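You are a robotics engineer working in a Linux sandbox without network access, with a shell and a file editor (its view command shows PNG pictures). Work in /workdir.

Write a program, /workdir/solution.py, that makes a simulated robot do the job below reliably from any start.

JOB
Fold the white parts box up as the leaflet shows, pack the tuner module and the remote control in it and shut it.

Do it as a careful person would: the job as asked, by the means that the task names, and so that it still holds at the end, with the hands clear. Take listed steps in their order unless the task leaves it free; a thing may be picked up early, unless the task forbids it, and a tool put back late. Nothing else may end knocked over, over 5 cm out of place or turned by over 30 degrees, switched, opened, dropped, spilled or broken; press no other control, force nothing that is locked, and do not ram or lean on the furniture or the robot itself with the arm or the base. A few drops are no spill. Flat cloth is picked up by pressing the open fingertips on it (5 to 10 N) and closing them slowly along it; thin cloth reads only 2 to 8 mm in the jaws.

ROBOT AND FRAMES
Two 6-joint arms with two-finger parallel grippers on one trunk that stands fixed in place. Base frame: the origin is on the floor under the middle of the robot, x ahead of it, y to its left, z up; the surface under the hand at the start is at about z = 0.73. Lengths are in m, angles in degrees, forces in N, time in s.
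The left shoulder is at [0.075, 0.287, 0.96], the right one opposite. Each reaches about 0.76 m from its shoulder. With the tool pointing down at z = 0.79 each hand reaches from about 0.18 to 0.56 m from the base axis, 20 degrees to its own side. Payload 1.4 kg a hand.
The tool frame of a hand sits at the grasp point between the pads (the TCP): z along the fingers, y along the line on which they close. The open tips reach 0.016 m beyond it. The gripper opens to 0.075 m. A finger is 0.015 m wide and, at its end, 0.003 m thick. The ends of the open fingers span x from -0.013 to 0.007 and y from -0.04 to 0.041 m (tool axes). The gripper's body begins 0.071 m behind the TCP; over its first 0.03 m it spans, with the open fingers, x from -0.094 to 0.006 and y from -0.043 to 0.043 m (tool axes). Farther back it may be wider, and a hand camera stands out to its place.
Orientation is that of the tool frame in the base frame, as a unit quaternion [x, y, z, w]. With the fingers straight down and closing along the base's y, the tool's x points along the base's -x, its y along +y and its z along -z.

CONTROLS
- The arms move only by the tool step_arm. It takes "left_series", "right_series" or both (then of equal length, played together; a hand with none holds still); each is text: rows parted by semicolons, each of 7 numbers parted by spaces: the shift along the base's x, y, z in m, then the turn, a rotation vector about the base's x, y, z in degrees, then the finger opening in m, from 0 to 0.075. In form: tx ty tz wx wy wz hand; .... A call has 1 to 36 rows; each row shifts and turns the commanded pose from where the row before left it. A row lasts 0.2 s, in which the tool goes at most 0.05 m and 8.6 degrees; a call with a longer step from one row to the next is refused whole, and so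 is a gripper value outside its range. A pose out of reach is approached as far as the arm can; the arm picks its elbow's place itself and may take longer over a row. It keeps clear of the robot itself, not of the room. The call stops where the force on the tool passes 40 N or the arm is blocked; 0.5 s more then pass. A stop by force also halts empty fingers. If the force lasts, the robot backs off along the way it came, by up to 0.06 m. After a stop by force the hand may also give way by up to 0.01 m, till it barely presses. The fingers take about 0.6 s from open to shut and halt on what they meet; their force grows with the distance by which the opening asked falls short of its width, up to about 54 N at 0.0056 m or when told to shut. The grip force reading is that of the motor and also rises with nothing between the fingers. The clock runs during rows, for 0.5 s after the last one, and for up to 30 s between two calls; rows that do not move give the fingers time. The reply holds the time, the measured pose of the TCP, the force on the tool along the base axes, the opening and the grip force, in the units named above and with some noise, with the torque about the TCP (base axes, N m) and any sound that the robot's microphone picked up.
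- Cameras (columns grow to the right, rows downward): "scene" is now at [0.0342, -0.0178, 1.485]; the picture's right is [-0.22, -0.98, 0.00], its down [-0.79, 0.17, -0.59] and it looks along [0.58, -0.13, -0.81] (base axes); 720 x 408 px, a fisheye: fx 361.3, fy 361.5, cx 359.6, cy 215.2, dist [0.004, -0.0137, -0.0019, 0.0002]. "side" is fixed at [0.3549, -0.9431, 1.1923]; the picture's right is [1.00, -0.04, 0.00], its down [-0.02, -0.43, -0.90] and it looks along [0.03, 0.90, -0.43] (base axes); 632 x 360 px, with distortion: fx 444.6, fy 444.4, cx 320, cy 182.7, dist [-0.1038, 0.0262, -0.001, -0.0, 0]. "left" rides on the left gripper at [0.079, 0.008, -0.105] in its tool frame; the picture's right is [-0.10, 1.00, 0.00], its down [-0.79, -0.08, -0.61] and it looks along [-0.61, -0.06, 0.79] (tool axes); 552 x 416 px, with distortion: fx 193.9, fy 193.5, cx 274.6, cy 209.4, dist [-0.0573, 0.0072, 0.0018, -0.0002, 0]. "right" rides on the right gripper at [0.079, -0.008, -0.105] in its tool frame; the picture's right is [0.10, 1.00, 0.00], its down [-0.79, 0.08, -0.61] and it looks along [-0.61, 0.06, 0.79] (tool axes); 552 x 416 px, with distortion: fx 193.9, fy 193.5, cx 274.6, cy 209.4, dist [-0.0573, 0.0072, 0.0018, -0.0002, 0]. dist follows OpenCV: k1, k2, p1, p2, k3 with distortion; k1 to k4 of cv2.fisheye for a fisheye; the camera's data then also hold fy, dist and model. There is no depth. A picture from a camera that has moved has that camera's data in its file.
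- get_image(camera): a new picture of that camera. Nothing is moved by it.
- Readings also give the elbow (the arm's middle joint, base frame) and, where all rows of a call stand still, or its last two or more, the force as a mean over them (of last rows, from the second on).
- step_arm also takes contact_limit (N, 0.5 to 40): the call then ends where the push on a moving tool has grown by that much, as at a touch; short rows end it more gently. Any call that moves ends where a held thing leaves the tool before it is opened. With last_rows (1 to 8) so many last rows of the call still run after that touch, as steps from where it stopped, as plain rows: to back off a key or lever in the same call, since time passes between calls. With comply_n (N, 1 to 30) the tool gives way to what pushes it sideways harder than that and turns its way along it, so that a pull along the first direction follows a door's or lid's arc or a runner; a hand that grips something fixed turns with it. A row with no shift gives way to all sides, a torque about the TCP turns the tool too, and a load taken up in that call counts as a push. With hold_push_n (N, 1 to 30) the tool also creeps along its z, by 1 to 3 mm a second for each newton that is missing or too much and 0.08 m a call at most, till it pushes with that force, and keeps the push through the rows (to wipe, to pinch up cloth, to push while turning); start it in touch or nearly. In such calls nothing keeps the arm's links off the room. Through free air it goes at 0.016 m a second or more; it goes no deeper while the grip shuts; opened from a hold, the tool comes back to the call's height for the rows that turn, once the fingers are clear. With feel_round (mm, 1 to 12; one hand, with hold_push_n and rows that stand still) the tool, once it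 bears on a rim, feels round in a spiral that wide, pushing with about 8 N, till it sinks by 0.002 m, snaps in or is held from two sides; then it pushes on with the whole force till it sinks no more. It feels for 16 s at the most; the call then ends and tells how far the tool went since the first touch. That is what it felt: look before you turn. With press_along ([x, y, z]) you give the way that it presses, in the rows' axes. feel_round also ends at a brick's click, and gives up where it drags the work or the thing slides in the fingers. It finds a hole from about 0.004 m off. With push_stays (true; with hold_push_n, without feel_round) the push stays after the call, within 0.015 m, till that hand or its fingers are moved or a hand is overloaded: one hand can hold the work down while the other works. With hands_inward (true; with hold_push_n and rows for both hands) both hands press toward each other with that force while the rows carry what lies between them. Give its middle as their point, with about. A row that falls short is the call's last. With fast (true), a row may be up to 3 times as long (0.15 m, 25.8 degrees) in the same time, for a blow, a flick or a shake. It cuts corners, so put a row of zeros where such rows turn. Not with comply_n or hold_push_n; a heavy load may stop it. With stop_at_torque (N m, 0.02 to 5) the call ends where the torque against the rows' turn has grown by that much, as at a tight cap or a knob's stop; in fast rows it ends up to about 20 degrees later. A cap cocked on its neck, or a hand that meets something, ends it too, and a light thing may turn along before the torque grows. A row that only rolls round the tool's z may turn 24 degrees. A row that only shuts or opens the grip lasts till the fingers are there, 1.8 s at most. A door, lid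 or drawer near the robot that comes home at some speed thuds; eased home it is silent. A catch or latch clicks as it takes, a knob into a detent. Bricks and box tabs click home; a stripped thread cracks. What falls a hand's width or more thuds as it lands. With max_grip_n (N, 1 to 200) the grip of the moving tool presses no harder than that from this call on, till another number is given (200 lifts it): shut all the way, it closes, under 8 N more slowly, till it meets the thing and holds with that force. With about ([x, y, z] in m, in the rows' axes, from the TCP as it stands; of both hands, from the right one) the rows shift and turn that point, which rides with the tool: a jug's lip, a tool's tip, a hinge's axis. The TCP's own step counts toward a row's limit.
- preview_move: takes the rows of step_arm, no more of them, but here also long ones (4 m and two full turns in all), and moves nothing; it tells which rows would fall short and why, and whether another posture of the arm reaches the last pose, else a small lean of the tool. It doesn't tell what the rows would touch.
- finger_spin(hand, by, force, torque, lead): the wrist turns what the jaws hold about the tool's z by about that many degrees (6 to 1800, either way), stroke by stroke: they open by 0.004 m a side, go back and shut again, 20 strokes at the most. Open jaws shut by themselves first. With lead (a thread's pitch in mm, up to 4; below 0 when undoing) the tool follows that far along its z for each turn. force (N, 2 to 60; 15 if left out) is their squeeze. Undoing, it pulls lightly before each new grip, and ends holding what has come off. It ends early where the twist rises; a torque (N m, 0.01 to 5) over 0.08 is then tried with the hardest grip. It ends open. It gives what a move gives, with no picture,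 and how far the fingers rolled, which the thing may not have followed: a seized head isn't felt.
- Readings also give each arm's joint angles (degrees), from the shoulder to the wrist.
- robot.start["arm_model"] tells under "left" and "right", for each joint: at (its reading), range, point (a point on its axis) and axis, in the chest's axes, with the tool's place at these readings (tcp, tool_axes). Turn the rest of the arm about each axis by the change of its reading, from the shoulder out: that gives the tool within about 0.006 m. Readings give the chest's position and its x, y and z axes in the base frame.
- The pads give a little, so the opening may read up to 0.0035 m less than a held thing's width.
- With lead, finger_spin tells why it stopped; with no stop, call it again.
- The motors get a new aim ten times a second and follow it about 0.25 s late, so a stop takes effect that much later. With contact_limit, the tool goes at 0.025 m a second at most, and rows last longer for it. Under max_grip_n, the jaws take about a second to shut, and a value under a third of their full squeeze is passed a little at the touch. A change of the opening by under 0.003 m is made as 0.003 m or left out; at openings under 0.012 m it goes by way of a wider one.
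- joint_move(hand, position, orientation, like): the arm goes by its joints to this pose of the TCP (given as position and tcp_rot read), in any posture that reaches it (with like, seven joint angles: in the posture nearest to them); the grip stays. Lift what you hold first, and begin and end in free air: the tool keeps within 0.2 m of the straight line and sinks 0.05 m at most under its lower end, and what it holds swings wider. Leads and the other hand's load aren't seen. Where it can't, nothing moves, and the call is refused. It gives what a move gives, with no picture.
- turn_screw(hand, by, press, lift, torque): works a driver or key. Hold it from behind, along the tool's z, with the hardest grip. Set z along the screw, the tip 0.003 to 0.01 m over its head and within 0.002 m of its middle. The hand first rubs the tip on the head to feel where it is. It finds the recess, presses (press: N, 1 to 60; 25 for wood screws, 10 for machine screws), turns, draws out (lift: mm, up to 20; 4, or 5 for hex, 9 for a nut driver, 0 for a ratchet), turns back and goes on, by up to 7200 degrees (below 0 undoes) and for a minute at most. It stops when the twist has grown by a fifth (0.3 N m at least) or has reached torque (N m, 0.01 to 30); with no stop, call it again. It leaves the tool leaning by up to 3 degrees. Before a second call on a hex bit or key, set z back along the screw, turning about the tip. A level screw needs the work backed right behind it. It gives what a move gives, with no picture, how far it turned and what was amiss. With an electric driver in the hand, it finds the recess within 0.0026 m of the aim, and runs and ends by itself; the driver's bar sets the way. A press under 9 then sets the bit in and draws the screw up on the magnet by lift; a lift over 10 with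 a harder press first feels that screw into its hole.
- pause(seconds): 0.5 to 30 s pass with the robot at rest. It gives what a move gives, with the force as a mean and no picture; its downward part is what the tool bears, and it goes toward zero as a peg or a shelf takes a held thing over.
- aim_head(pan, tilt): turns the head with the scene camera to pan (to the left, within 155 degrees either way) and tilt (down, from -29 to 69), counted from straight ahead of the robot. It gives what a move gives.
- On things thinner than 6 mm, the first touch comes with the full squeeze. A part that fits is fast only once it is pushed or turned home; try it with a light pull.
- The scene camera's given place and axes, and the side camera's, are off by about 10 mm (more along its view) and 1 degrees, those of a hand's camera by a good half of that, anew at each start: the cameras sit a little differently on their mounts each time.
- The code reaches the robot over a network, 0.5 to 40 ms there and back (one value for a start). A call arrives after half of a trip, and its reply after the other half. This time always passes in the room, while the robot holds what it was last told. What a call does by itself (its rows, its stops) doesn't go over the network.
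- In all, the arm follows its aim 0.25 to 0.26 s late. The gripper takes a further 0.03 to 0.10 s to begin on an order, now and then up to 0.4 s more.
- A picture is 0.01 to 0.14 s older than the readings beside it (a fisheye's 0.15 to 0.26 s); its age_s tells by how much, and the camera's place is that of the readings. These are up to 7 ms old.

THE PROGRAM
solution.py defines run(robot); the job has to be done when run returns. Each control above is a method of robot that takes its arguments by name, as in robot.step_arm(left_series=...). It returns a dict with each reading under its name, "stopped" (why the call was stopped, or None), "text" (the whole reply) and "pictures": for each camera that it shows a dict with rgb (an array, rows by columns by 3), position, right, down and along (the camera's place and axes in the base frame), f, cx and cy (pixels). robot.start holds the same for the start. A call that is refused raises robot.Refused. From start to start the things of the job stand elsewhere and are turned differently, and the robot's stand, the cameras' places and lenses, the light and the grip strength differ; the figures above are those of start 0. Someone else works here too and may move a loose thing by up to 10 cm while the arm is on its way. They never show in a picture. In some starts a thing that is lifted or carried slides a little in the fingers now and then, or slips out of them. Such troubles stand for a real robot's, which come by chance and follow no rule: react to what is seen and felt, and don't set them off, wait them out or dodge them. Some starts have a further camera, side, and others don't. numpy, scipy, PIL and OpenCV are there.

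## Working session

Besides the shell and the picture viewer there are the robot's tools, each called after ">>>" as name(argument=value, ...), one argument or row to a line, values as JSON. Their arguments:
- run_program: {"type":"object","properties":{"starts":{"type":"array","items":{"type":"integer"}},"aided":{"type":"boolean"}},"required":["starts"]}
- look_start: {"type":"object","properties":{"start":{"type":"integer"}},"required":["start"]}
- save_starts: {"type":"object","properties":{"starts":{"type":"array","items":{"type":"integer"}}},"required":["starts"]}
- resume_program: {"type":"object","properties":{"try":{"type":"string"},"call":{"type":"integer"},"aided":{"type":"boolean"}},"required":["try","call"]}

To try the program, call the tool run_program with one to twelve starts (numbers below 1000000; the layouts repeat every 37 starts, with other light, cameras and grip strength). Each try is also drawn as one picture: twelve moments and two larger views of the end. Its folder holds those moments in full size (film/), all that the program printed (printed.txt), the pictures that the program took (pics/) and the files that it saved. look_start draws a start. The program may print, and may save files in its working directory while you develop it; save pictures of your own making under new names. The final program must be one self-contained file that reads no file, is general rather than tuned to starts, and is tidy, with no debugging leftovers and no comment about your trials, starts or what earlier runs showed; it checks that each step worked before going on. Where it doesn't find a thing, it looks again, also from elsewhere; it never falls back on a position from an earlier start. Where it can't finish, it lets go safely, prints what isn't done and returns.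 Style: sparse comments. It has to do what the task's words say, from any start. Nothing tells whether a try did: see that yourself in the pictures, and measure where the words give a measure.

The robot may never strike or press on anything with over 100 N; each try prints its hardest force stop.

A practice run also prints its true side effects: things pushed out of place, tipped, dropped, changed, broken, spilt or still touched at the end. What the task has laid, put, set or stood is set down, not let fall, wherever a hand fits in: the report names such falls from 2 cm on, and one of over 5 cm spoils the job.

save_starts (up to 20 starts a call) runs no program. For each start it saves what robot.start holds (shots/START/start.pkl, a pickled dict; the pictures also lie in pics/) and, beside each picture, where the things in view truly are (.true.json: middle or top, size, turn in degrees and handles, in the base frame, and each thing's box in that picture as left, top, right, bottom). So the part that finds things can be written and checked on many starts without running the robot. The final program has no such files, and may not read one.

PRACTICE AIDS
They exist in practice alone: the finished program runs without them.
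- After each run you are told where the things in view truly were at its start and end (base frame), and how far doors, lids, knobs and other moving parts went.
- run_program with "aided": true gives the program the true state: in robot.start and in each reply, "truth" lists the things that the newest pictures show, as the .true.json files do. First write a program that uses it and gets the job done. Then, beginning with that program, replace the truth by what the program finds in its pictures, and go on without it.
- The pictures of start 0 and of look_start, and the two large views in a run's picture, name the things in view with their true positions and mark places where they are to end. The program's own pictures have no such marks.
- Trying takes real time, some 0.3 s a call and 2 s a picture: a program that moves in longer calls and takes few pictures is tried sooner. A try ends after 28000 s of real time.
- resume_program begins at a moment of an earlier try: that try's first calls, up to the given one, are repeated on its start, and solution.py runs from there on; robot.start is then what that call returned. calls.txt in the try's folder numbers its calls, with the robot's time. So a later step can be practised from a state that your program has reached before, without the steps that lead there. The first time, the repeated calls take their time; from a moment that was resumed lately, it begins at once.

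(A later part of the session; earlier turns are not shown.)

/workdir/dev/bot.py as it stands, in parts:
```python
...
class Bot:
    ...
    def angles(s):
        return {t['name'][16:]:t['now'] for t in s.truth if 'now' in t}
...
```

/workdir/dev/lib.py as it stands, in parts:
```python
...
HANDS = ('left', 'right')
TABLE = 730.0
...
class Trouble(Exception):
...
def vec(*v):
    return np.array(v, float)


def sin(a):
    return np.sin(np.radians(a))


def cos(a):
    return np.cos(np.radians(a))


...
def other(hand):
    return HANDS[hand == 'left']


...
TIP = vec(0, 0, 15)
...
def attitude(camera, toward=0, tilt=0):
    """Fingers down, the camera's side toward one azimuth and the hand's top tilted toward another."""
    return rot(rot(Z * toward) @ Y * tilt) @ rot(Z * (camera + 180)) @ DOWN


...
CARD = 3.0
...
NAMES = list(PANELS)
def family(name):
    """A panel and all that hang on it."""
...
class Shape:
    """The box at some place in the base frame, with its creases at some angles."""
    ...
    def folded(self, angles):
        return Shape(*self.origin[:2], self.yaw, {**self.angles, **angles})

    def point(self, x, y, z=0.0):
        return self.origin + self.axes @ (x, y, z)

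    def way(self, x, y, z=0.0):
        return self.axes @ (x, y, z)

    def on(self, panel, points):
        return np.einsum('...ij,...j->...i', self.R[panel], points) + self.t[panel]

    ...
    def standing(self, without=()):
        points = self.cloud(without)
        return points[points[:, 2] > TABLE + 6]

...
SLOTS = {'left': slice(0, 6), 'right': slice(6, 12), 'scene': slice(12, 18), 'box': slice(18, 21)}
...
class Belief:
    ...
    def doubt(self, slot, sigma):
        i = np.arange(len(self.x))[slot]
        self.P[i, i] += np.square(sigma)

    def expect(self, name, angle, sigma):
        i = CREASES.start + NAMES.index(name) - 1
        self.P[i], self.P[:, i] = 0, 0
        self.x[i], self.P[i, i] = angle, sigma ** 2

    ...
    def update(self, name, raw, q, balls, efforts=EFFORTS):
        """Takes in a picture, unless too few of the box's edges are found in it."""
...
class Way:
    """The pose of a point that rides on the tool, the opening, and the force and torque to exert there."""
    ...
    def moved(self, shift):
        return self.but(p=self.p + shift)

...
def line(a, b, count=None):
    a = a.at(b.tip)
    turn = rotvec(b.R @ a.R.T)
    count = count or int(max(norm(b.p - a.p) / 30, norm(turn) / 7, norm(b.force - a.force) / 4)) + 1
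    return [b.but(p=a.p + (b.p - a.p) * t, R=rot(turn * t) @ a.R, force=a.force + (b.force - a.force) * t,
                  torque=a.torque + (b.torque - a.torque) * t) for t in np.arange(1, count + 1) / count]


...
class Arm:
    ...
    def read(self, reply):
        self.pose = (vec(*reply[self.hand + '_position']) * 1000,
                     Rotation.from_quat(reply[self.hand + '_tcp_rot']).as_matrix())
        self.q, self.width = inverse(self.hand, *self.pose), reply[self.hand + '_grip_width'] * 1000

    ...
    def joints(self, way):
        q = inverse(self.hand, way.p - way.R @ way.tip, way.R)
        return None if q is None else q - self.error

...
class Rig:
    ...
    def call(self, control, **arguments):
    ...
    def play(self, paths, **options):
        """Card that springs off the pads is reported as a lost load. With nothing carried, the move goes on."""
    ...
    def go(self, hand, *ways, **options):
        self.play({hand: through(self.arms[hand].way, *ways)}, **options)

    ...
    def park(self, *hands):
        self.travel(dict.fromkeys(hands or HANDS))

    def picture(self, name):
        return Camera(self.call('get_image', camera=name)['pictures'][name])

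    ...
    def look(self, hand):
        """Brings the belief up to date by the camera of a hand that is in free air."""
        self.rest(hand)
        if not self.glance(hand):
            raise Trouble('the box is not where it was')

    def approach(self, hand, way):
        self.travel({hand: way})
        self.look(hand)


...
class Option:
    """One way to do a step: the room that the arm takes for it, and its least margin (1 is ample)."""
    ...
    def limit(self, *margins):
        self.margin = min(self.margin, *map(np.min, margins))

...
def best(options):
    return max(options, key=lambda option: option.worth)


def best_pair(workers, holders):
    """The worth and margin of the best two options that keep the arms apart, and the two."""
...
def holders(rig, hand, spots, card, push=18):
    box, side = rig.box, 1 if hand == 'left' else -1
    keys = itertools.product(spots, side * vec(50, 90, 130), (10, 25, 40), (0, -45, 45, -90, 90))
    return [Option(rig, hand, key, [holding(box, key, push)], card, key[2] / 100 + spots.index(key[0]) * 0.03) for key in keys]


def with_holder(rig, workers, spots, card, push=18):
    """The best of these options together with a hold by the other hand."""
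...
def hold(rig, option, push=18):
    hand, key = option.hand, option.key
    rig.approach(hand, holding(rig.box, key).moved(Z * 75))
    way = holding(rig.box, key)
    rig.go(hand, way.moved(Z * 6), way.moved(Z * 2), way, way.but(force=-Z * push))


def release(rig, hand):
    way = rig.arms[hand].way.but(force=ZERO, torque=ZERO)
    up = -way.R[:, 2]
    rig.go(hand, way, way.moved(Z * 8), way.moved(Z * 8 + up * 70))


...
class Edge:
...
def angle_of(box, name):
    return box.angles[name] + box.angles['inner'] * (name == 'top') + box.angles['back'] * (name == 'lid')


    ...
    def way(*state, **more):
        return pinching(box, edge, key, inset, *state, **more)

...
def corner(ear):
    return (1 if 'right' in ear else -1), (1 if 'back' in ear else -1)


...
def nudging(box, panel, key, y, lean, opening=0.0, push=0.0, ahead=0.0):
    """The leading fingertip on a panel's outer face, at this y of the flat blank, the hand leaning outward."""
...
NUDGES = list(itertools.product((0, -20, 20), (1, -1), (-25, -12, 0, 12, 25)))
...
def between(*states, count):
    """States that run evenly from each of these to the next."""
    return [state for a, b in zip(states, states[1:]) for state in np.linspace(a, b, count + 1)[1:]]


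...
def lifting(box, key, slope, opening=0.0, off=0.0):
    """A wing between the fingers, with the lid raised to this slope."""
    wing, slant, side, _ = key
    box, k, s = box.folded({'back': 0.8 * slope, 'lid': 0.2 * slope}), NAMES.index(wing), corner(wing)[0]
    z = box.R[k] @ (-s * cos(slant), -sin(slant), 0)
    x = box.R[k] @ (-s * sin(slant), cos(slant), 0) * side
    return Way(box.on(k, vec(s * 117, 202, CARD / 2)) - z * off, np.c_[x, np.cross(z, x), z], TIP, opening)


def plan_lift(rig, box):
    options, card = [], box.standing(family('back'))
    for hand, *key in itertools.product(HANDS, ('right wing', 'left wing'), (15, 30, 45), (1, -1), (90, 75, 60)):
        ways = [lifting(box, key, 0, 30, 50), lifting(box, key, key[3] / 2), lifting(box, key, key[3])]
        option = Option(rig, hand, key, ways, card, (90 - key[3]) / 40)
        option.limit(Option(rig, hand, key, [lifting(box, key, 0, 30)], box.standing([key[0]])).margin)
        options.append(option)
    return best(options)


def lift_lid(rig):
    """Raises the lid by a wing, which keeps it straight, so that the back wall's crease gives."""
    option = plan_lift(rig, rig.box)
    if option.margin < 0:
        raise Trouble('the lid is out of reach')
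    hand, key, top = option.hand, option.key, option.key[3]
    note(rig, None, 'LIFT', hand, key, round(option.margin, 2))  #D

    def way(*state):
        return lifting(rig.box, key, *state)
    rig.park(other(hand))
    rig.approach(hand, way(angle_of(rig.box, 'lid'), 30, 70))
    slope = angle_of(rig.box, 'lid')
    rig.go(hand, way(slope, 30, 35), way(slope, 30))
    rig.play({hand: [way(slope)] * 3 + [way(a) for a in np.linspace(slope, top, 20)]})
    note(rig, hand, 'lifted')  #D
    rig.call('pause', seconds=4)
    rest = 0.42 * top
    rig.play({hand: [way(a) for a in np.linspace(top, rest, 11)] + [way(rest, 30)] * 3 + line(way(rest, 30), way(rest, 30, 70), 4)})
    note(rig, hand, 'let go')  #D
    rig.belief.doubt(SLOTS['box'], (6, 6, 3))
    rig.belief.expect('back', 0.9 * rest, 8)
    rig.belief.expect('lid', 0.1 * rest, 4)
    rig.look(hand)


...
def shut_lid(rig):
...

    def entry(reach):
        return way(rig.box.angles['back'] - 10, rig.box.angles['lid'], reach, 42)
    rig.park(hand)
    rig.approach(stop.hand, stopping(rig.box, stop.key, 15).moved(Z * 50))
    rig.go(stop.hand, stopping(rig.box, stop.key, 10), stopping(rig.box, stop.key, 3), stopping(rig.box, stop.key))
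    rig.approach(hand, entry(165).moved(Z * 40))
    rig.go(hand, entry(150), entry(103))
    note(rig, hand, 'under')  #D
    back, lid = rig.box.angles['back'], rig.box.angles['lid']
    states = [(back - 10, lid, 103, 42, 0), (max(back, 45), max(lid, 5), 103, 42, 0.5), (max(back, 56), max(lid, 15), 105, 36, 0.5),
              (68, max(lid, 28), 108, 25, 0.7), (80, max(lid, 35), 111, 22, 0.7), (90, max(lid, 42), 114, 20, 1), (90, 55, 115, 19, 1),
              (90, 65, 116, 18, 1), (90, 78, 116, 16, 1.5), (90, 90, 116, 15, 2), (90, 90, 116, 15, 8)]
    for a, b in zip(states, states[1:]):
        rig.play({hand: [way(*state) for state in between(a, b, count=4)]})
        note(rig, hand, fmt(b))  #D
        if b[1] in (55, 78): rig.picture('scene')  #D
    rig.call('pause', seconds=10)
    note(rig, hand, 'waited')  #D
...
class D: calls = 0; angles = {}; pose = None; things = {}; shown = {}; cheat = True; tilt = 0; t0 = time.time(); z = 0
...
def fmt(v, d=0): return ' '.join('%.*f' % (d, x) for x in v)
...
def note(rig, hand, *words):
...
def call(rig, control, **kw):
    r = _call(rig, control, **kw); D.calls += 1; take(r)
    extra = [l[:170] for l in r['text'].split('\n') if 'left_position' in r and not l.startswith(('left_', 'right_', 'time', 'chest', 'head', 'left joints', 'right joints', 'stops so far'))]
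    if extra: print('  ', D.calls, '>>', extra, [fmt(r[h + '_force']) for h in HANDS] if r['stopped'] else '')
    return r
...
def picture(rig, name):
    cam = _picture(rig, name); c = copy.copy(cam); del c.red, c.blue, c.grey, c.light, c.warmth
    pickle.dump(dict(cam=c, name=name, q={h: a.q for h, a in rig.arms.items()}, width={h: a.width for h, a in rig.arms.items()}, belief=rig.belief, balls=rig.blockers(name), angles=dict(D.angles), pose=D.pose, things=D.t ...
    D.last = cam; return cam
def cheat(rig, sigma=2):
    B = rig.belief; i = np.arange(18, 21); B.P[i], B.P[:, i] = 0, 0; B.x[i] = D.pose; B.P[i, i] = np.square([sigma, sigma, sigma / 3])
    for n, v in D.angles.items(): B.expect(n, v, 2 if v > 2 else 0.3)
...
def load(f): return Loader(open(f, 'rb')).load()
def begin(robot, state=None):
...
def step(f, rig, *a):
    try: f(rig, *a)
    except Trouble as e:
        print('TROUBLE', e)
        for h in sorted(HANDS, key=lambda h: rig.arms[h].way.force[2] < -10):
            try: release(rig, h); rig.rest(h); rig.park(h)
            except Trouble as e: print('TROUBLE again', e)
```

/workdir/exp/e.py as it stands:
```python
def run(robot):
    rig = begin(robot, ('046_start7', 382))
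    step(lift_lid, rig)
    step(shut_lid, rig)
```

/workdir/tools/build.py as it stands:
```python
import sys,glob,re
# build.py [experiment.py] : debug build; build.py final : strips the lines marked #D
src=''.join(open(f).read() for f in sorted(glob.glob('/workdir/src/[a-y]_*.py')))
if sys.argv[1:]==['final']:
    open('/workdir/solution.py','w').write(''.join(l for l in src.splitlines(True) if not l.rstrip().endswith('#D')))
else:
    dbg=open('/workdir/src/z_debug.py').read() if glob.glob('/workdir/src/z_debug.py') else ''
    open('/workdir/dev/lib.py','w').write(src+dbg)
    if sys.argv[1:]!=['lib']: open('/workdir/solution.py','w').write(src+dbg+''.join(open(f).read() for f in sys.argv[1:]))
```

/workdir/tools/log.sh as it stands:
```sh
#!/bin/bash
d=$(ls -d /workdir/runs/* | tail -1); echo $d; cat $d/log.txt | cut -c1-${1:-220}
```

```bash
cd /workdir; cat > /tmp/t.py <<'E'
import sys; sys.path.insert(0,'/workdir/dev')
from lib import *
rig = Rig.__new__(Rig); a, d = load('/workdir/runs/046_start7/st/382.pkl'); vars(rig).update(a)
box=rig.box; card=box.standing(family('back'))
for hand,wing,slant,side in itertools.product(HANDS,('right wing','left wing'),(15,30,45),(1,-1)):
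    key=(wing,slant,side,0)
    m=[Option(rig,hand,key,[lifting(box,key,*st)],card).margin for st in ((0,30,50),(30,),(60,),(75,),(90,))]
    f=Option(rig,hand,key,[lifting(box,key,0,30)],box.standing([wing])).margin
    if m[0]>-1: print(hand,key,np.array(m),round(f,2), rig.arms[hand].joints(lifting(box,key,75)))
E
python3 /tmp/t.py
```

```text
right ('right wing', 15, 1, 0) [ 1.2  1.2 -2.7 -9.  -9. ] 1.2 None
right ('right wing', 15, -1, 0) [ 1.2 -2.5 -5.1 -6.2 -9. ] 0.27 [ 52.3  69.   41.1 129.3 108.3 170.2]
right ('right wing', 30, 1, 0) [ 1.2  1.2 -1.1 -3.9 -9. ] 1.2 [ 53.6  74.9  33.1 116.6 103.1 -13.2]
right ('right wing', 30, -1, 0) [ 1.2 -1.8 -4.5 -5.6 -9. ] -0.32 [ 50.   51.   64.9 108.  105.5 164.1]
right ('right wing', 45, 1, 0) [ 1.2  1.2  1.2 -1.7 -9. ] 0.65 [ 51.9  55.7  59.5  94.8  98.9 -17.6]
right ('right wing', 45, -1, 0) [ 1.2 -1.  -3.8 -5.  -6. ] -0.43 [ 47.   36.   83.6  89.5 101.3 158. ]
right ('left wing', 15, 1, 0) [ 1.2  1.2 -9.  -9.  -9. ] 1.2 None
right ('left wing', 15, -1, 0) [ 1.2  0.3 -2.9 -9.  -9. ] 0.29 None
right ('left wing', 30, 1, 0) [ 1.2  1.2 -1.6 -9.  -9. ] 1.2 None
right ('left wing', 30, -1, 0) [ 1.2  1.1 -1.8 -9.  -9. ] -0.3 None
right ('left wing', 45, 1, 0) [ 1.2  1.2  1.2 -9.  -9. ] 0.68 None
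right ('left wing', 45, -1, 0) [ 1.2  1.2  0.1 -1.9 -9. ] -0.4 [ 33.8  60.   39.5  95.  116.6 127.1]
```

```bash
cd /workdir; python3 - <<'E'
s=open('/workdir/src/i_lid.py').read()
s=s.replace("""    box, k, s = box.folded({'back': 0.8 * slope, 'lid': 0.2 * slope}), NAMES.index(wing), corner(wing)[0]
""","""    lid, k, s = max(slope - 44, 0) / 2, NAMES.index(wing), corner(wing)[0]
    box = box.folded({'back': slope - lid, 'lid': lid})
""")
s=s.replace("vec(s * 117, 202, CARD / 2)","vec(s * 117, 215 - slant / 2, CARD / 2)")
s=s.replace("(15, 30, 45), (1, -1), (90, 75, 60)","(15, 35, 50), (1, -1), (90, 78, 68, 58)")
s=s.replace("""        return way(rig.box.angles['back'] - 10, rig.box.angles['lid'], reach, 42)""","""        spot = way(rig.box.angles['back'] - clear, rig.box.angles['lid'], reach, 42)
        return spot.moved(Z * max(TABLE + 6 - spot.p[2], 0))""")
s=s.replace("""    def entry(reach):""","""    clear = 3 + 10.5 * np.tan(np.radians(60 - min(angle_of(rig.box, 'lid'), 55)))

    def entry(reach):""")
s=s.replace("states = [(back - 10, lid, 103, 42, 0), (max(back, 45)","states = [(back - clear, lid, 103, 42, 0), (max(back, 22), max(lid, 3), 103, 42, 0.3), (max(back, 45)")
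s=s.replace("    rest = 0.42 * top\n","    rest = 0.55 * top - 12\n")
open('/workdir/src/i_lid.py','w').write(s)
E
cat > /tmp/t.py <<'E'
import sys; sys.path.insert(0,'/workdir/dev')
from lib import *
rig = Rig.__new__(Rig); a, d = load('/workdir/runs/046_start7/st/382.pkl'); vars(rig).update(a)
o=plan_lift(rig,rig.box); print(o.hand,o.key,o.margin)
E
python3 tools/build.py lib; python3 /tmp/t.py;python3 tools/build.py exp/e.py
```

```text
right ['right wing', 50, 1, 68] 0.9915261454365331
```

>>> resume_program(
  try="046_start7",
  call=382,
  aided=true,
)

```text
start 7: the program ran to its end; ended at 850 s after 40 calls; force stops 0; side effects: none; picture: runs/048_start7/film.png
truly, at the start (base frame, m): white parts box middle [0.389, 0.016, 0.731], turned 176.0 degrees; tuner module middle [0.52, 0.301, 0.738], turned 4.0 degrees; white parts box inside top [0.389, 0.014, 0.733], turned 176.0 degrees; remote control middle [0.381, -0.438, 0.738], turned 114.0 degrees; white parts box right front ear middle [0.271, 0.122, 0.731], turned to -0.0 degrees (shut 90.0, open 0.0); white parts box front wall middle [0.396, 0.116, 0.731], turned to -0.0 degrees (shut 90.0, open 0.0); white parts box right side middle [0.263, 0.025, 0.731], turned to -0.0 degrees (shut 90.0, open 0.0); white parts box wall top middle [0.398, 0.149, 0.731], turned to -0.0 degrees (shut 90.0, open 0.0); white parts box inner wall middle [0.401, 0.181, 0.731], turned to -0.0 degrees (shut 90.0, open 0.0); white parts box right lid wing middle [0.261, -0.175, 0.731], turned to 0.0 degrees (shut 90.0, open 0.0); white parts box right back ear middle [0.257, -0.072, 0.731], turned to 0.0 degrees (shut 90.0, open 0.0); white parts box lid middle [0.375, -0.18, 0.731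], turned to -0.0 degrees (shut 90.0, open 0.0); white parts box back wall middle [0.381, -0.085, 0.731], turned to -0.0 degrees (shut 90.0, open 0.0); white parts box lid flap middle [0.368, -0.27, 0.731], turned to -0.0 degrees (shut 90.0, open 0.0); white parts box left front ear middle [0.521, 0.104, 0.731], turned to -0.0 degrees (shut 90.0, open 0.0); white parts box left side middle [0.514, 0.007, 0.731], turned to 0.0 degrees (shut 90.0, open 0.0)
truly, at the end (base frame, m): white parts box middle [0.392, 0.026, 0.731], turned 176.0 degrees; tuner module middle [0.384, 0.047, 0.741], turned 86.0 degrees; white parts box inside top [0.392, 0.024, 0.733], turned 176.0 degrees; remote control middle [0.392, -0.01, 0.741], turned 86.0 degrees; white parts box lid flap middle [0.376, -0.195, 0.824], turned to 102.2 degrees (shut 90.0, open 0.0); white parts box right lid wing middle [0.291, -0.142, 0.789], turned to 99.5 degrees (shut 90.0, open 0.0); white parts box lid middle [0.379, -0.158, 0.769], turned to 34.4 degrees (shut 90.0, open 0.0); white parts box left lid wing middle [0.467, -0.155, 0.789], turned to 100.5 degrees (shut 90.0, open 0.0); white parts box wall top middle [0.397, 0.094, 0.79], turned to 79.7 degrees (shut 90.0, open 0.0); green magnet ring middle [0.288, -0.586, 0.745], turned -78.0 degrees; white parts box front wall middle [0.398, 0.097, 0.761], turned to 89.6 degrees (shut 90.0, open 0.0); white parts box inner wall middle [0.397, 0.09, 0.762], turned to 99.4 degrees (shut 90.0, open 0.0); spacer ring middle [0.388, -0.585, 0.745], turned -90.0 degrees; white parts box back wall middle [0.385, -0.075, 0.731], turned to -0.0 degrees (shut 90.0, open 0.0); white parts box right back ear middle [0.32, -0.04, 0.761], turned to 85.6 degrees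 (shut 90.0, open 0.0); white parts box right side middle [0.296, 0.033, 0.761], turned to 89.6 degrees (shut 90.0, open 0.0)
truly, parts that move: white parts box right front ear turns from 90 (shut) to 0 (open) degrees: -0 at the start, -0 to 89.6 on the way, 89.6 at the end; white parts box front wall turns from 90 (shut) to 0 (open) degrees: -0 at the start, -0 to 89.6 on the way, 89.6 at the end; white parts box right side turns from 90 (shut) to 0 (open) degrees: -0 at the start, -0 to 89.6 on the way, 89.6 at the end; white parts box wall top turns from 90 (shut) to 0 (open) degrees: -0 at the start, -0 to 79.7 on the way, 79.7 at the end; white parts box inner wall turns from 90 (shut) to 0 (open) degrees: -0 at the start, -0 to 99.5 on the way, 99.4 at the end; white parts box right lid wing turns from 90 (shut) to 0 (open) degrees: 0 at the start, 0 to 99.7 on the way, 99.5 at the end; white parts box right back ear turns from 90 (shut) to 0 (open) degrees: 0 at the start, 0 to 85.8 on the way, 85.6 at the end; white parts box lid turns from 90 (shut) to 0 (open) degrees: -0 at the start, -0 to 81.9 on the way, 34.4 at the end
```

```bash
cd /workdir; tools/log.sh 200 | sed 's/np.float64//g'
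```

```text
/workdir/runs/048_start7
382 LIFT right ['right wing', 50, 1, 68] 0.99 |
387 lifted | r tip 90 105 115 err 2 1 -0 F -1 -1 2 g 2.1 | lid 45 back 14 | box moved 4 15 -2 tilt 9
389 let go | r tip 79 197 137 err 0 -0 -1 F -0 1 5 g 30.2 | lid 16 back -0 | box moved -2 -12 2 tilt 0
   391 VISION right True 0.52 -2.2 -2.7 0.4 {'lid': '3/16', 'back': '9/-0'}
391 LID right (0, 1, 0) (0, 1, 0) 0.96 |
400 under | r tip 1 234 5 err 1 3 -1 F -0 -3 -2 g 0.0 | lid 19
401 22 15 103 42 0 | r tip 0 210 81 err 0 1 -3 F 0 -1 0 g 0.0 | lid 35 back 8
402 45 15 103 42 0 | r tip -0 169 128 err -0 4 -3 F 0 -2 -1 g 0.0 | lid 48 back 14 | box moved 0 -1 0 tilt 4
403 56 15 105 36 0 | r tip 0 143 147 err 0 3 -1 F 0 -2 -1 g 0.0 | lid 59 | box moved 0 -2 0 tilt 7
404 68 28 108 25 1 | r tip 0 87 160 err 0 3 -3 F 0 -2 -1 g 0.0 | lid 82 | box moved 0 3 0 tilt 0
405 80 35 111 22 1 | r tip 1 34 159 err 1 -2 -1 F 0 -0 -1 g 0.0 | lid 34 back -0
406 90 42 114 20 1 | r tip 2 -5 144 err 2 -1 -2 F 0 0 -0 g 0.0 |
407 90 55 115 19 1 | r tip 2 -22 125 err 2 -1 -2 F -0 -0 -1 g 0.0 |
409 90 65 116 18 1 | r tip 1 -33 108 err 1 -0 -2 F -0 -1 -2 g 0.0 |
410 90 78 116 16 2 | r tip 1 -40 80 err 1 1 -5 F -0 -1 -2 g 0.0 |
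412 90 90 116 15 2 | r tip -1 -43 56 err -1 2 -5 F 0 -0 -2 g 0.0 |
413 90 90 116 15 8 | r tip 3 -34 49 err 3 11 -13 F 0 -0 -3 g 0.0 |
414 waited | r tip 3 -32 46 err 3 12 -15 F 0 -0 -2 g 0.0 |
415 back to 90 | r tip 3 -42 54 err 3 3 -7 F -0 0 3 g 0.0 |
416 back to 86 | r tip 1 -43 65 err 1 1 -4 F -0 1 3 g 0.0 |
417 back to 80 | r tip 1 -41 77 err 1 2 -4 F -0 1 4 g 0.0 |
418 back to 70 | r tip 2 -36 97 err 2 1 -4 F -0 1 4 g 0.0 |
419 back to 55 | r tip 1 -21 124 err 1 2 -3 F 0 1 3 g 0.0 |
420 released | r tip -2 -2 200 err -2 3 -3 F 0 0 2 g 0.0 |
```

```bash
cd /workdir; cat > exp/e.py <<'E'
def clear(rig):
    box = rig.box
    holder = best(holders(rig, 'left', [(0, -18, 20)], box.standing(), 12)); holder.key = ((0, -18, 20), 90, 25, 90)
    hold(rig, holder, 12)
    R = attitude(0)
    def w(x, y, z, f=(0, 0)): return Way(rig.box.point(x, y, z), R, TIP, 0.0, rig.box.way(*f))
    rig.approach('right', w(-50, 95, 90))
    rig.go('right', w(-50, 95, 45), w(-50, 80, 45), w(-50, 68, 45), w(-50, 68, 45), w(-50, 85, 45), w(-50, 85, 85)); note(rig, 'right', 'ear')
    for s in (-1, 1):
        rig.go('right', w(s * 70, 40, 85), w(s * 70, 40, 52), w(s * 85, 40, 52), w(s * 93, 40, 52, (s * 2, 0)), w(s * 93, 40, 52, (s * 2, 0)), w(s * 70, 40, 52), w(s * 70, 40, 85)); note(rig, 'right', 'side')
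    rig.park('right'); release(rig, 'left'); cheat(rig)

def run(robot):
    rig = begin(robot, ('046_start7', 382))
    step(clear, rig)
    print(D.angles)
    step(lift_lid, rig)
    step(shut_lid, rig)
E
python3 tools/build.py exp/e.py
```

```text
(no output)
```

>>> resume_program(
  try="046_start7",
  call=382,
  aided=true,
)

```text
start 7: the program ran to its end; ended at 866 s after 50 calls; force stops 0; side effects: none; picture: runs/049_start7/film.png
truly, at the start (base frame, m): white parts box middle [0.389, 0.016, 0.731], turned 176.0 degrees; tuner module middle [0.52, 0.301, 0.738], turned 4.0 degrees; white parts box inside top [0.389, 0.014, 0.733], turned 176.0 degrees; remote control middle [0.381, -0.438, 0.738], turned 114.0 degrees; white parts box right front ear middle [0.271, 0.122, 0.731], turned to -0.0 degrees (shut 90.0, open 0.0); white parts box front wall middle [0.396, 0.116, 0.731], turned to -0.0 degrees (shut 90.0, open 0.0); white parts box right side middle [0.263, 0.025, 0.731], turned to -0.0 degrees (shut 90.0, open 0.0); white parts box wall top middle [0.398, 0.149, 0.731], turned to -0.0 degrees (shut 90.0, open 0.0); white parts box inner wall middle [0.401, 0.181, 0.731], turned to -0.0 degrees (shut 90.0, open 0.0); white parts box right lid wing middle [0.261, -0.175, 0.731], turned to 0.0 degrees (shut 90.0, open 0.0); white parts box right back ear middle [0.257, -0.072, 0.731], turned to 0.0 degrees (shut 90.0, open 0.0); white parts box lid middle [0.375, -0.18, 0.731], turned to -0.0 degrees (shut 90.0, open 0.0); white parts box back wall middle [0.381, -0.085, 0.731], turned to -0.0 degrees (shut 90.0, open 0.0); white parts box lid flap middle [0.368, -0.27, 0.731], turned to -0.0 degrees (shut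 90.0, open 0.0); white parts box left front ear middle [0.521, 0.104, 0.731], turned to -0.0 degrees (shut 90.0, open 0.0); white parts box left side middle [0.514, 0.007, 0.731], turned to 0.0 degrees (shut 90.0, open 0.0)
truly, at the end (base frame, m): white parts box middle [0.392, 0.027, 0.731], turned 176.0 degrees; tuner module middle [0.384, 0.048, 0.741], turned 86.0 degrees; white parts box inside top [0.392, 0.025, 0.733], turned 176.0 degrees; remote control middle [0.392, -0.009, 0.741], turned 86.0 degrees; white parts box lid flap middle [0.376, -0.194, 0.823], turned to 102.2 degrees (shut 90.0, open 0.0); white parts box right lid wing middle [0.291, -0.141, 0.788], turned to 99.4 degrees (shut 90.0, open 0.0); white parts box lid middle [0.378, -0.157, 0.769], turned to 34.1 degrees (shut 90.0, open 0.0); white parts box left lid wing middle [0.467, -0.154, 0.788], turned to 100.4 degrees (shut 90.0, open 0.0); white parts box wall top middle [0.397, 0.095, 0.79], turned to 79.7 degrees (shut 90.0, open 0.0); green magnet ring middle [0.288, -0.586, 0.745], turned -78.0 degrees; white parts box front wall middle [0.397, 0.099, 0.761], turned to 89.6 degrees (shut 90.0, open 0.0); white parts box inner wall middle [0.397, 0.092, 0.762], turned to 99.5 degrees (shut 90.0, open 0.0); spacer ring middle [0.388, -0.585, 0.745], turned -90.0 degrees; white parts box back wall middle [0.385, -0.073, 0.731], turned to 0.0 degrees (shut 90.0, open 0.0); white parts box right back ear middle [0.32, -0.038, 0.761], turned to 85.7 degrees (shut 90.0, open 0.0); white parts box right side middle [0.295, 0.034, 0.761], turned to 89.6 degrees (shut 90.0, open 0.0)
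truly, parts that move: white parts box right front ear turns from 90 (shut) to 0 (open) degrees: -0 at the start, -0 to 89.6 on the way, 89.6 at the end; white parts box front wall turns from 90 (shut) to 0 (open) degrees: -0 at the start, -0 to 89.6 on the way, 89.6 at the end; white parts box right side turns from 90 (shut) to 0 (open) degrees: -0 at the start, -0 to 89.6 on the way, 89.6 at the end; white parts box wall top turns from 90 (shut) to 0 (open) degrees: -0 at the start, -0 to 79.7 on the way, 79.7 at the end; white parts box inner wall turns from 90 (shut) to 0 (open) degrees: -0 at the start, -0 to 99.5 on the way, 99.5 at the end; white parts box right lid wing turns from 90 (shut) to 0 (open) degrees: 0 at the start, 0 to 99.7 on the way, 99.4 at the end; white parts box right back ear turns from 90 (shut) to 0 (open) degrees: 0 at the start, 0 to 85.8 on the way, 85.7 at the end; white parts box lid turns from 90 (shut) to 0 (open) degrees: -0 at the start, -0 to 86.4 on the way, 34.1 at the end
```

```bash
cd /workdir; tools/log.sh 300 | sed 's/np.float64//g'
```

```text
/workdir/runs/049_start7
TROUBLE the right hand does not reach its aim
{'right front ear': 89.6, 'front': 89.6, 'right side': 89.6, 'top': 79.6, 'inner': 99.5, 'right wing': 99.4, 'right back ear': 85.8, 'lid': -0.0, 'back': 0.0, 'flap': 103.0, 'left front ear': 89.6, 'left side': 88.7, 'left wing': 100.6, 'left back ear': 78.7}
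392 LIFT right ['right wing', 50, 1, 68] 1.0 |
397 lifted | r tip 89 106 115 err 2 2 -0 F -1 -1 3 g 2.1 | lid 45 back 14 | box moved 3 14 -1 tilt 9
399 let go | r tip 79 199 137 err -0 2 -1 F -0 0 4 g 30.2 | lid 15 back 0 | box moved -2 -11 1 tilt 0
   401 VISION right True 0.52 -0.9 -2.6 0.4 {'lid': '4/15', 'back': '9/0'}
401 LID right (0, 1, 0) (0, 1, 0) 0.97 |
410 under | r tip -0 233 6 err -0 2 -0 F 0 -2 -2 g 0.0 | lid 19
411 22 15 103 42 0 | r tip 2 210 82 err 2 1 -2 F 0 -1 1 g 0.0 | lid 35 back 8
412 45 15 103 42 0 | r tip 0 167 128 err 0 2 -3 F 0 -1 1 g 0.0 | lid 49 back 14 | box moved 1 1 0 tilt 4
413 56 15 105 36 0 | r tip 2 143 145 err 2 4 -3 F 0 -1 1 g 0.0 | lid 59 | box moved 0 0 0 tilt 6
414 68 28 108 25 1 | r tip 1 86 161 err 1 2 -2 F 0 -1 -0 g 0.0 | lid 86 | box moved 1 -1 0 tilt 9
415 80 35 111 22 1 | r tip -0 34 159 err -0 -2 -1 F 0 -0 -1 g 0.0 | lid 34 back -0 | box moved 1 5 0 tilt 0
416 90 42 114 20 1 | r tip 1 -5 142 err 1 -1 -3 F 0 0 -1 g 0.0 |
417 90 55 115 19 1 | r tip 1 -23 124 err 1 -1 -3 F 0 -0 -1 g 0.0 |
419 90 65 116 18 1 | r tip 0 -33 107 err 0 -0 -3 F 0 -1 -1 g 0.0 |
420 90 78 116 16 2 | r tip 3 -39 79 err 3 3 -6 F 0 0 -0 g 0.0 |
422 90 90 116 15 2 | r tip 2 -40 53 err 2 4 -8 F 0 -0 -1 g 0.0 |
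423 90 90 116 15 8 | r tip 2 -33 48 err 2 11 -14 F 0 0 -2 g 0.0 |
424 waited | r tip 2 -32 47 err 2 12 -15 F 0 -0 -2 g 0.0 |
425 back to 90 | r tip 1 -44 56 err 1 0 -6 F -0 -0 2 g 0.0 |
426 back to 86 | r tip 1 -44 66 err 1 0 -3 F -0 1 3 g 0.0 |
427 back to 80 | r tip 1 -40 76 err 1 2 -5 F -0 1 4 g 0.0 |
428 back to 70 | r tip 1 -37 98 err 1 0 -3 F -0 1 4 g 0.0 |
429 back to 55 | r tip 0 -23 125 err 0 -0 -3 F 0 1 2 g 0.0 |
430 released | r tip 1 -1 200 err 1 4 -3 F -0 1 3 g 0.0 |
```

```bash
cd /workdir; sed -i 's/R = attitude(0)/R = attitude(180)/; s/    print(D.angles)/    if D.angles["left back ear"] < 83: return/' exp/e.py; python3 tools/build.py exp/e.py
```

```text
(no output)
```

>>> resume_program(
  try="046_start7",
  call=382,
  aided=true,
)

```text
start 7: the program ran to its end; ended at 873 s after 54 calls; force stops 0; side effects: none; picture: runs/050_start7/film.png
truly, at the start (base frame, m): white parts box middle [0.389, 0.016, 0.731], turned 176.0 degrees; tuner module middle [0.52, 0.301, 0.738], turned 4.0 degrees; white parts box inside top [0.389, 0.014, 0.733], turned 176.0 degrees; remote control middle [0.381, -0.438, 0.738], turned 114.0 degrees; white parts box right front ear middle [0.271, 0.122, 0.731], turned to -0.0 degrees (shut 90.0, open 0.0); white parts box front wall middle [0.396, 0.116, 0.731], turned to -0.0 degrees (shut 90.0, open 0.0); white parts box right side middle [0.263, 0.025, 0.731], turned to -0.0 degrees (shut 90.0, open 0.0); white parts box wall top middle [0.398, 0.149, 0.731], turned to -0.0 degrees (shut 90.0, open 0.0); white parts box inner wall middle [0.401, 0.181, 0.731], turned to -0.0 degrees (shut 90.0, open 0.0); white parts box right lid wing middle [0.261, -0.175, 0.731], turned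 to 0.0 degrees (shut 90.0, open 0.0); white parts box right back ear middle [0.257, -0.072, 0.731], turned to 0.0 degrees (shut 90.0, open 0.0); white parts box lid middle [0.375, -0.18, 0.731], turned to -0.0 degrees (shut 90.0, open 0.0); white parts box back wall middle [0.381, -0.085, 0.731], turned to -0.0 degrees (shut 90.0, open 0.0); white parts box lid flap middle [0.368, -0.27, 0.731], turned to -0.0 degrees (shut 90.0, open 0.0); white parts box left front ear middle [0.521, 0.104, 0.731], turned to -0.0 degrees (shut 90.0, open 0.0); white parts box left side middle [0.514, 0.007, 0.731], turned to 0.0 degrees (shut 90.0, open 0.0)
truly, at the end (base frame, m): white parts box middle [0.392, 0.027, 0.731], turned 176.0 degrees; tuner module middle [0.384, 0.048, 0.741], turned 86.0 degrees; white parts box inside top [0.392, 0.026, 0.733], turned 176.0 degrees; remote control middle [0.392, -0.008, 0.741], turned 86.0 degrees; white parts box lid flap middle [0.376, -0.193, 0.824], turned to 102.3 degrees (shut 90.0, open 0.0); white parts box right lid wing middle [0.291, -0.14, 0.789], turned to 98.7 degrees (shut 90.0, open 0.0); white parts box lid middle [0.379, -0.156, 0.77], turned to 34.9 degrees (shut 90.0, open 0.0); white parts box left lid wing middle [0.467, -0.153, 0.789], turned to 100.5 degrees (shut 90.0, open 0.0); white parts box wall top middle [0.397, 0.096, 0.79], turned to 79.8 degrees (shut 90.0, open 0.0); green magnet ring middle [0.288, -0.586, 0.745], turned -78.0 degrees; white parts box front wall middle [0.398, 0.099, 0.761], turned to 89.6 degrees (shut 90.0, open 0.0); white parts box inner wall middle [0.397, 0.092, 0.762], turned to 99.4 degrees (shut 90.0, open 0.0); spacer ring middle [0.388, -0.585, 0.745], turned -90.0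 degrees; white parts box back wall middle [0.385, -0.073, 0.731], turned to -0.0 degrees (shut 90.0, open 0.0); white parts box right back ear middle [0.32, -0.038, 0.761], turned to 85.6 degrees (shut 90.0, open 0.0); white parts box right side middle [0.296, 0.035, 0.761], turned to 89.5 degrees (shut 90.0, open 0.0)
truly, parts that move: white parts box right front ear turns from 90 (shut) to 0 (open) degrees: -0 at the start, -0 to 89.6 on the way, 89.6 at the end; white parts box front wall turns from 90 (shut) to 0 (open) degrees: -0 at the start, -0 to 89.6 on the way, 89.6 at the end; white parts box right side turns from 90 (shut) to 0 (open) degrees: -0 at the start, -0 to 89.6 on the way, 89.5 at the end; white parts box wall top turns from 90 (shut) to 0 (open) degrees: -0 at the start, -0 to 79.8 on the way, 79.8 at the end; white parts box inner wall turns from 90 (shut) to 0 (open) degrees: -0 at the start, -0 to 99.5 on the way, 99.4 at the end; white parts box right lid wing turns from 90 (shut) to 0 (open) degrees: 0 at the start, 0 to 99.4 on the way, 98.7 at the end; white parts box right back ear turns from 90 (shut) to 0 (open) degrees: 0 at the start, 0 to 85.8 on the way, 85.6 at the end; white parts box lid turns from 90 (shut) to 0 (open) degrees: -0 at the start, -0 to 87.4 on the way, 34.9 at the end
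```

```bash
cd /workdir; tools/log.sh 300 | sed 's/np.float64//g'
```

```text
/workdir/runs/050_start7
390 ear | r tip -50 86 81 err 0 1 -4 F -1 -0 3 g 0.0 | LBear 86
TROUBLE the right hand does not reach its aim
396 LIFT right ['right wing', 50, 1, 68] 0.99 |
   399 VISION right True 0.69 -0.2 0.5 0.4 {'LBear': '77/86'}
401 lifted | r tip 90 104 115 err 2 1 0 F -0 -0 1 g 2.1 | Rwing 98 lid 45 back 14 | box moved 4 16 -2 tilt 9
403 let go | r tip 81 197 138 err 0 -1 0 F -0 1 4 g 30.2 | lid 15 back -0 | box moved -3 -11 2 tilt 0
   405 VISION right True 0.60 0.5 -2.1 0.2 {'lid': '6/15', 'back': '7/-0'}
405 LID right (0, 1, 0) (0, 1, 0) 0.97 |
414 under | r tip 1 231 4 err 1 0 -2 F -0 -1 -0 g 0.0 | lid 20
415 22 15 103 42 0 | r tip 1 208 84 err 1 -0 -1 F -0 -0 1 g 0.0 | lid 35 back 8
416 45 15 103 42 0 | r tip 0 167 129 err 0 2 -2 F 0 -1 0 g 0.0 | lid 49 back 14 | box moved 1 -1 0 tilt 4
417 56 15 105 36 0 | r tip 0 142 147 err 0 3 -2 F 0 -1 0 g 0.0 | lid 60 | box moved 1 -2 0 tilt 7
418 68 28 108 25 1 | r tip 2 87 158 err 2 3 -5 F 0 -1 -0 g 0.0 | lid 87 | box moved 1 -3 0 tilt 8
419 80 35 111 22 1 | r tip 2 33 159 err 2 -3 -1 F 0 1 1 g 0.0 | lid 35 back 0 | box moved 0 6 0 tilt 0
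420 90 42 114 20 1 | r tip 2 -6 143 err 2 -2 -2 F 0 0 -0 g 0.0 |
421 90 55 115 19 1 | r tip 1 -22 124 err 1 -1 -3 F 0 -0 -1 g 0.0 |
423 90 65 116 18 1 | r tip 1 -33 106 err 1 -0 -4 F -0 -1 -1 g 0.0 |
424 90 78 116 16 2 | r tip -1 -40 80 err -1 1 -5 F 0 -1 -3 g 0.0 |
426 90 90 116 15 2 | r tip 1 -40 53 err 1 5 -8 F 0 -1 -3 g 0.0 |
427 90 90 116 15 8 | r tip 3 -34 46 err 3 11 -15 F 0 -0 -2 g 0.0 |
428 waited | r tip 3 -33 46 err 3 11 -16 F 0 -0 -2 g 0.0 |
429 back to 90 | r tip 1 -45 57 err 1 -1 -4 F -0 0 2 g 0.0 |
430 back to 86 | r tip -1 -42 66 err -1 2 -3 F -0 1 3 g 0.0 |
431 back to 80 | r tip 1 -41 77 err 1 1 -4 F -0 1 3 g 0.0 |
432 back to 70 | r tip 1 -37 98 err 1 0 -3 F -0 1 4 g 0.0 |
433 back to 55 | r tip -1 -22 125 err -1 1 -3 F 0 0 1 g 0.0 |
434 released | r tip 1 -3 199 err 1 1 -4 F -0 1 4 g 0.0 |
```

```bash
cd /workdir; cat > /tmp/a.py <<'E'
import sys,glob; sys.path.insert(0,'/workdir/dev')
from lib import *
for r,ns in (('046',range(391,394)),('047',range(390,412)),('048',range(386,406)),('050',range(400,420))):
  for n in ns:
    try: a,d=load('/workdir/runs/%s_start7/st/%d.pkl'%(r,n))
    except FileNotFoundError: continue
    A=d['angles']
    if A['back']<6: continue
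    s=Shape(0,0,0,A); out=[]
    for e,sg in (('right back ear',1),('left back ear',-1)):
        k=NAMES.index(e); P=s.on(k,vec(sg*99.2,128.4,0)); b=NAMES.index('back')
        out.append(((P-s.t[b])@s.R[b])[1:]-(71.5,3))
    print(r,n,'back,lid',A['back'],A['lid'],'tilt',d['tilt'],'ears',A['right back ear'],A['left back ear'],'sides',A['right side'],A['left side'],*out)
E
python3 /tmp/a.py
```

```text
046 392 back,lid 18.7 12.2 tilt 0 ears 85.8 78.7 sides 89.6 88.7 [3.6 0.6] [10.8 -0.9]
047 391 back,lid 23.2 32.7 tilt 0 ears 85.8 78.7 sides 89.6 88.7 [3.7 0.3] [10.8 -1.8]
047 397 back,lid 19.1 24.7 tilt 0 ears 85.8 80.1 sides 89.6 88.6 [3.6 0.6] [ 9.5 -0.4]
047 398 back,lid 25.0 55.2 tilt 0 ears 85.8 80.1 sides 89.6 88.6 [3.8 0.2] [ 9.6 -1.4]
047 399 back,lid 22.5 74.5 tilt 0 ears 85.8 80.1 sides 89.6 88.6 [3.7 0.3] [ 9.5 -1. ]
047 400 back,lid 30.0 82.4 tilt 0 ears 112.6 80.1 sides 89.6 88.6 [-20.   13.6] [ 9.5 -2.2]
047 401 back,lid 30.8 82.4 tilt 0 ears 113.0 80.1 sides 90.2 88.6 [-20.5  13.6] [ 9.5 -2.4]
047 403 back,lid 19.1 62.9 tilt 0 ears 86.3 86.5 sides 90.2 88.6 [2.9 0.1] [3.2 1.8]
047 404 back,lid 19.1 62.9 tilt 0 ears 86.3 86.5 sides 90.2 88.6 [2.9 0.1] [3.2 1.8]
047 405 back,lid 19.5 75.4 tilt 0 ears 86.3 86.5 sides 90.2 88.6 [2.9 0.1] [3.2 1.8]
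047 406 back,lid 20.4 84.1 tilt 0 ears 86.3 86.5 sides 90.2 88.6 [2.9 0.1] [3.3 1.7]
047 408 back,lid 19.3 82.5 tilt 0 ears 86.0 86.3 sides 90.2 88.6 [3.2 0. ] [3.4 1.7]
047 409 back,lid 19.7 86.3 tilt 0 ears 87.7 88.7 sides 90.2 88.6 [1.5 0.6] [1.1 2.5]
047 411 back,lid 20.9 87.4 tilt 0 ears 102.5 101.7 sides 90.2 88.6 [-12.9   6.1] [-11.5   7.3]
048 387 back,lid 14.0 45.3 tilt 9 ears 85.8 78.7 sides 89.6 88.7 [3.4 0.9] [10.7 -0. ]
048 401 back,lid 8.4 35.1 tilt 0 ears 85.7 78.6 sides 89.6 88.7 [3.2 1.2] [10.6  1. ]
048 402 back,lid 14.2 48.3 tilt 4 ears 85.7 78.6 sides 89.6 88.7 [3.5 0.8] [10.8 -0.1]
048 403 back,lid 15.0 59.2 tilt 7 ears 85.7 78.6 sides 89.6 88.7 [3.5 0.8] [10.8 -0.2]
048 404 back,lid 15.0 81.9 tilt 0 ears 85.7 78.6 sides 89.6 88.7 [3.5 0.8] [10.8 -0.2]
050 401 back,lid 14.3 45.2 tilt 9 ears 85.8 86.4 sides 89.6 88.7 [3.4 0.9] [3.  1.9]
050 415 back,lid 8.4 35.2 tilt 1 ears 85.7 86.3 sides 89.6 88.7 [3.2 1.2] [2.7 2.2]
050 416 back,lid 14.1 49.3 tilt 4 ears 85.7 86.3 sides 89.6 88.7 [3.5 0.8] [3.1 1.9]
050 417 back,lid 14.8 59.6 tilt 7 ears 85.7 86.3 sides 89.6 88.7 [3.5 0.8] [3.1 1.9]
050 418 back,lid 13.4 87.4 tilt 8 ears 85.6 86.3 sides 89.6 88.7 [3.5 0.9] [3.1 1.9]
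```

```bash
cd /workdir; cat > src/i_lid.py <<'E'


# ---------------------------------------------------------------- the lid

def lifting(box, key, back, lid, opening=0.0, off=0.0):
    """A wing between the fingers."""
    (wing, slant, side, _), box = key, box.folded({'back': back, 'lid': lid})
    k, s = NAMES.index(wing), corner(wing)[0]
    z = box.R[k] @ (-s * cos(slant), -sin(slant), 0)
    x = box.R[k] @ (-s * sin(slant), cos(slant), 0) * side
    return Way(box.on(k, vec(s * 117, 215 - slant / 2, CARD / 2)) - z * off, np.c_[x, np.cross(z, x), z], TIP, opening)


def plan_lift(rig, box, spots):
    workers, card = [], box.standing(family('back'))
    for hand, *key in itertools.product(HANDS, ('right wing', 'left wing'), (15, 35, 50), (1, -1), (88, 78, 68, 58)):
        top = key[3]
        states = [(0, 0, 30, 50), (top / 2, 0), (min(top + 18, 88), max(top - 88, -18)), (20, top - 20), (48, top - 48, 30, 70)]
        option = Option(rig, hand, key, [lifting(box, key, *state) for state in states], card, (88 - top) / 30)
        option.limit(Option(rig, hand, key, [lifting(box, key, 0, 0, 30)], box.standing([key[0]])).margin)
        workers.append(option)
    return with_holder(rig, workers, spots, box.folded({'back': 88}).standing(), 12)


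def lift_lid(rig, spots):
    """Works both creases of the lid by one wing. Pushed any other way, the lid's soft crease gives alone."""
    margin, worker, holder = plan_lift(rig, rig.box, spots)
    if margin < 0:
        raise Trouble('the lid is out of reach')
    hand, key, top = worker.hand, worker.key, worker.key[3]
    note(rig, None, 'LIFT', hand, key, holder.key, round(margin, 2))  #D

    def way(*state):
        return lifting(rig.box, key, *state)
    rig.park(hand)
    hold(rig, holder, 12)
    rig.approach(hand, way(rig.box.angles['back'], rig.box.angles['lid'], 30, 70))
    first, upright, last = (rig.box.angles['back'], rig.box.angles['lid']), (min(top + 18, 88), max(top - 88, -18)), (48, min(top - 48, 22))
    rig.go(hand, way(*first, 30, 35), way(*first, 30))
    rig.play({hand: [way(*first)] * 3 + [way(*state) for state in between(first, (top / 2, 0), count=8)]})
    note(rig, hand, 'half')  #D
    rig.play({hand: [way(*state) for state in between((top / 2, 0), (top, 0), upright, count=8)]})
    note(rig, hand, 'upright')  #D
    rig.call('pause', seconds=6)
    rig.play({hand: [way(*state) for state in between(upright, (20, top - 20), count=14)]})
    note(rig, hand, 'bent')  #D
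    rig.play({hand: [way(20, top - 20)] * 8 + [way(*state) for state in between((20, top - 20), last, count=7)]
              + [way(*last, 30)] * 3 + line(way(*last, 30), way(*last, 30, 70), 4)})
    note(rig, hand, 'let go')  #D
    rig.belief.doubt(SLOTS['box'], (3, 3, 1.5))
    rig.belief.expect('back', 45, 8)
    rig.belief.expect('lid', 18, 8)
    rig.look(hand)
    release(rig, holder.hand)


def shutting(box, key, back, lid, reach, lean, push=0.0):
    return nudging(box.folded({'back': back, 'lid': lid}), 'lid', key, 129.7 + reach, lean, 0.0, push)


def stopping(box, key, off=0.0):
    """Shut fingers at the outside of the front wall."""
    return nudging(box, 'front', key, -119, 32).moved(box.way(0, -off))


def plan_lid(rig, box):
    states = [(30, 20, 40, 45), (50, 25, 16, 45), (84, 48, 18, 20), (90, 90, 35, 10, 8), (90, 90, 112, 15, 8)]
    empty = np.zeros((0, 3))
    found = [(-np.inf, -9, None, None)]
    for hand in HANDS:
        workers = [Option(rig, hand, key, [shutting(box, key, *state) for state in states], empty, abs(key[2]) / 60)
                   for key in NUDGES if key[0] == 0]
        stops = [Option(rig, other(hand), key, [stopping(box, key)], empty, abs(key[0]) / 50 + abs(key[2]) / 60) for key in NUDGES]
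        found.append(best_pair(workers, stops))
    return max(found, key=lambda f: f[0])[1:]


def shut_lid(rig):
    """Pushes the lid over close to its crease, which brings the back wall up before the wings come down."""
    margin, worker, stop = plan_lid(rig, rig.box)
    if margin < 0:
        raise Trouble('the lid is out of reach')
    hand, key = worker.hand, worker.key
    note(rig, None, 'LID', hand, key, stop.key, round(margin, 2))  #D

    def way(*state):
        return shutting(rig.box, key, *state)

    def entry(off):
        return way(rig.box.angles['back'], rig.box.angles['lid'], 16, 45).moved(rig.box.way(0, off))
    rig.park(hand)
    rig.approach(stop.hand, stopping(rig.box, stop.key, 15).moved(Z * 50))
    rig.go(stop.hand, stopping(rig.box, stop.key, 10), stopping(rig.box, stop.key, 3), stopping(rig.box, stop.key))
    rig.approach(hand, entry(90))
    rig.go(hand, entry(40), entry(20), entry(10), entry(3))
    note(rig, hand, 'under')  #D
    back, lid = rig.box.angles['back'], rig.box.angles['lid']
    states = [(back, lid, 16, 45, 0), (max(back, 60), max(lid, 30), 16, 42, 0.5), (72, max(lid, 38), 16, 30, 1),
              (84, max(lid, 46), 18, 20, 1.5), (90, 55, 21, 15, 2), (90, 65, 25, 12, 2), (90, 78, 29, 10, 2.5), (90, 90, 33, 10, 3),
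              (90, 90, 35, 10, 8), (90, 90, 112, 15, 3), (90, 90, 112, 15, 8)]
    for a, b in zip(states, states[1:]):
        rig.play({hand: [way(*state) for state in between(a, b, count=4)]})
        note(rig, hand, fmt(b))  #D
        if b[1] in (55, 78): rig.picture('scene')  #D
    rig.call('pause', seconds=10)
    note(rig, hand, 'waited')  #D
    for lid in (90, 86, 80, 70, 55):
        rig.go(hand, way(90, lid, 116, 15), way(90, lid, 116, 15), way(90, lid, 116, 15))
        note(rig, hand, 'back to', lid)  #D
    release(rig, hand)
    note(rig, hand, 'released')  #D
    rig.belief.expect('back', 89, 3)
    rig.belief.expect('lid', 88, 7)
    rig.park()
    rig.picture('scene')  #D
E
cat > /tmp/t.py <<'E'
import sys; sys.path.insert(0,'/workdir/dev')
from lib import *
rig = Rig.__new__(Rig); a, d = load('/workdir/runs/046_start7/st/382.pkl'); vars(rig).update(a)
m,w,h=plan_lift(rig,rig.box,[(x, -12, 20) for x in (0, -25, 25)]); print(m,w.hand,w.key,w.margin,h.key,h.margin)
m,w,h=plan_lid(rig,rig.box); print(m,w.hand,w.key,w.margin,h.key,h.margin)
E
python3 tools/build.py lib; python3 /tmp/t.py
cat > exp/e.py <<'E'
def run(robot):
    rig = begin(robot, ('046_start7', 382))
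    step(lift_lid, rig, [(x, -12, 20) for x in (0, -25, 25)])
    if D.angles['back'] > 25: step(shut_lid, rig)
E
python3 tools/build.py exp/e.py
```

```text
0.5829288608773391 right ['right wing', 50, 1, 58] 0.7723608097607155 ((-25, -12, 20), np.float64(90.0), 25, 90) 0.703675367665784
1 right (0, 1, 12) 1.2 (0, 1, 0) 1.2
```

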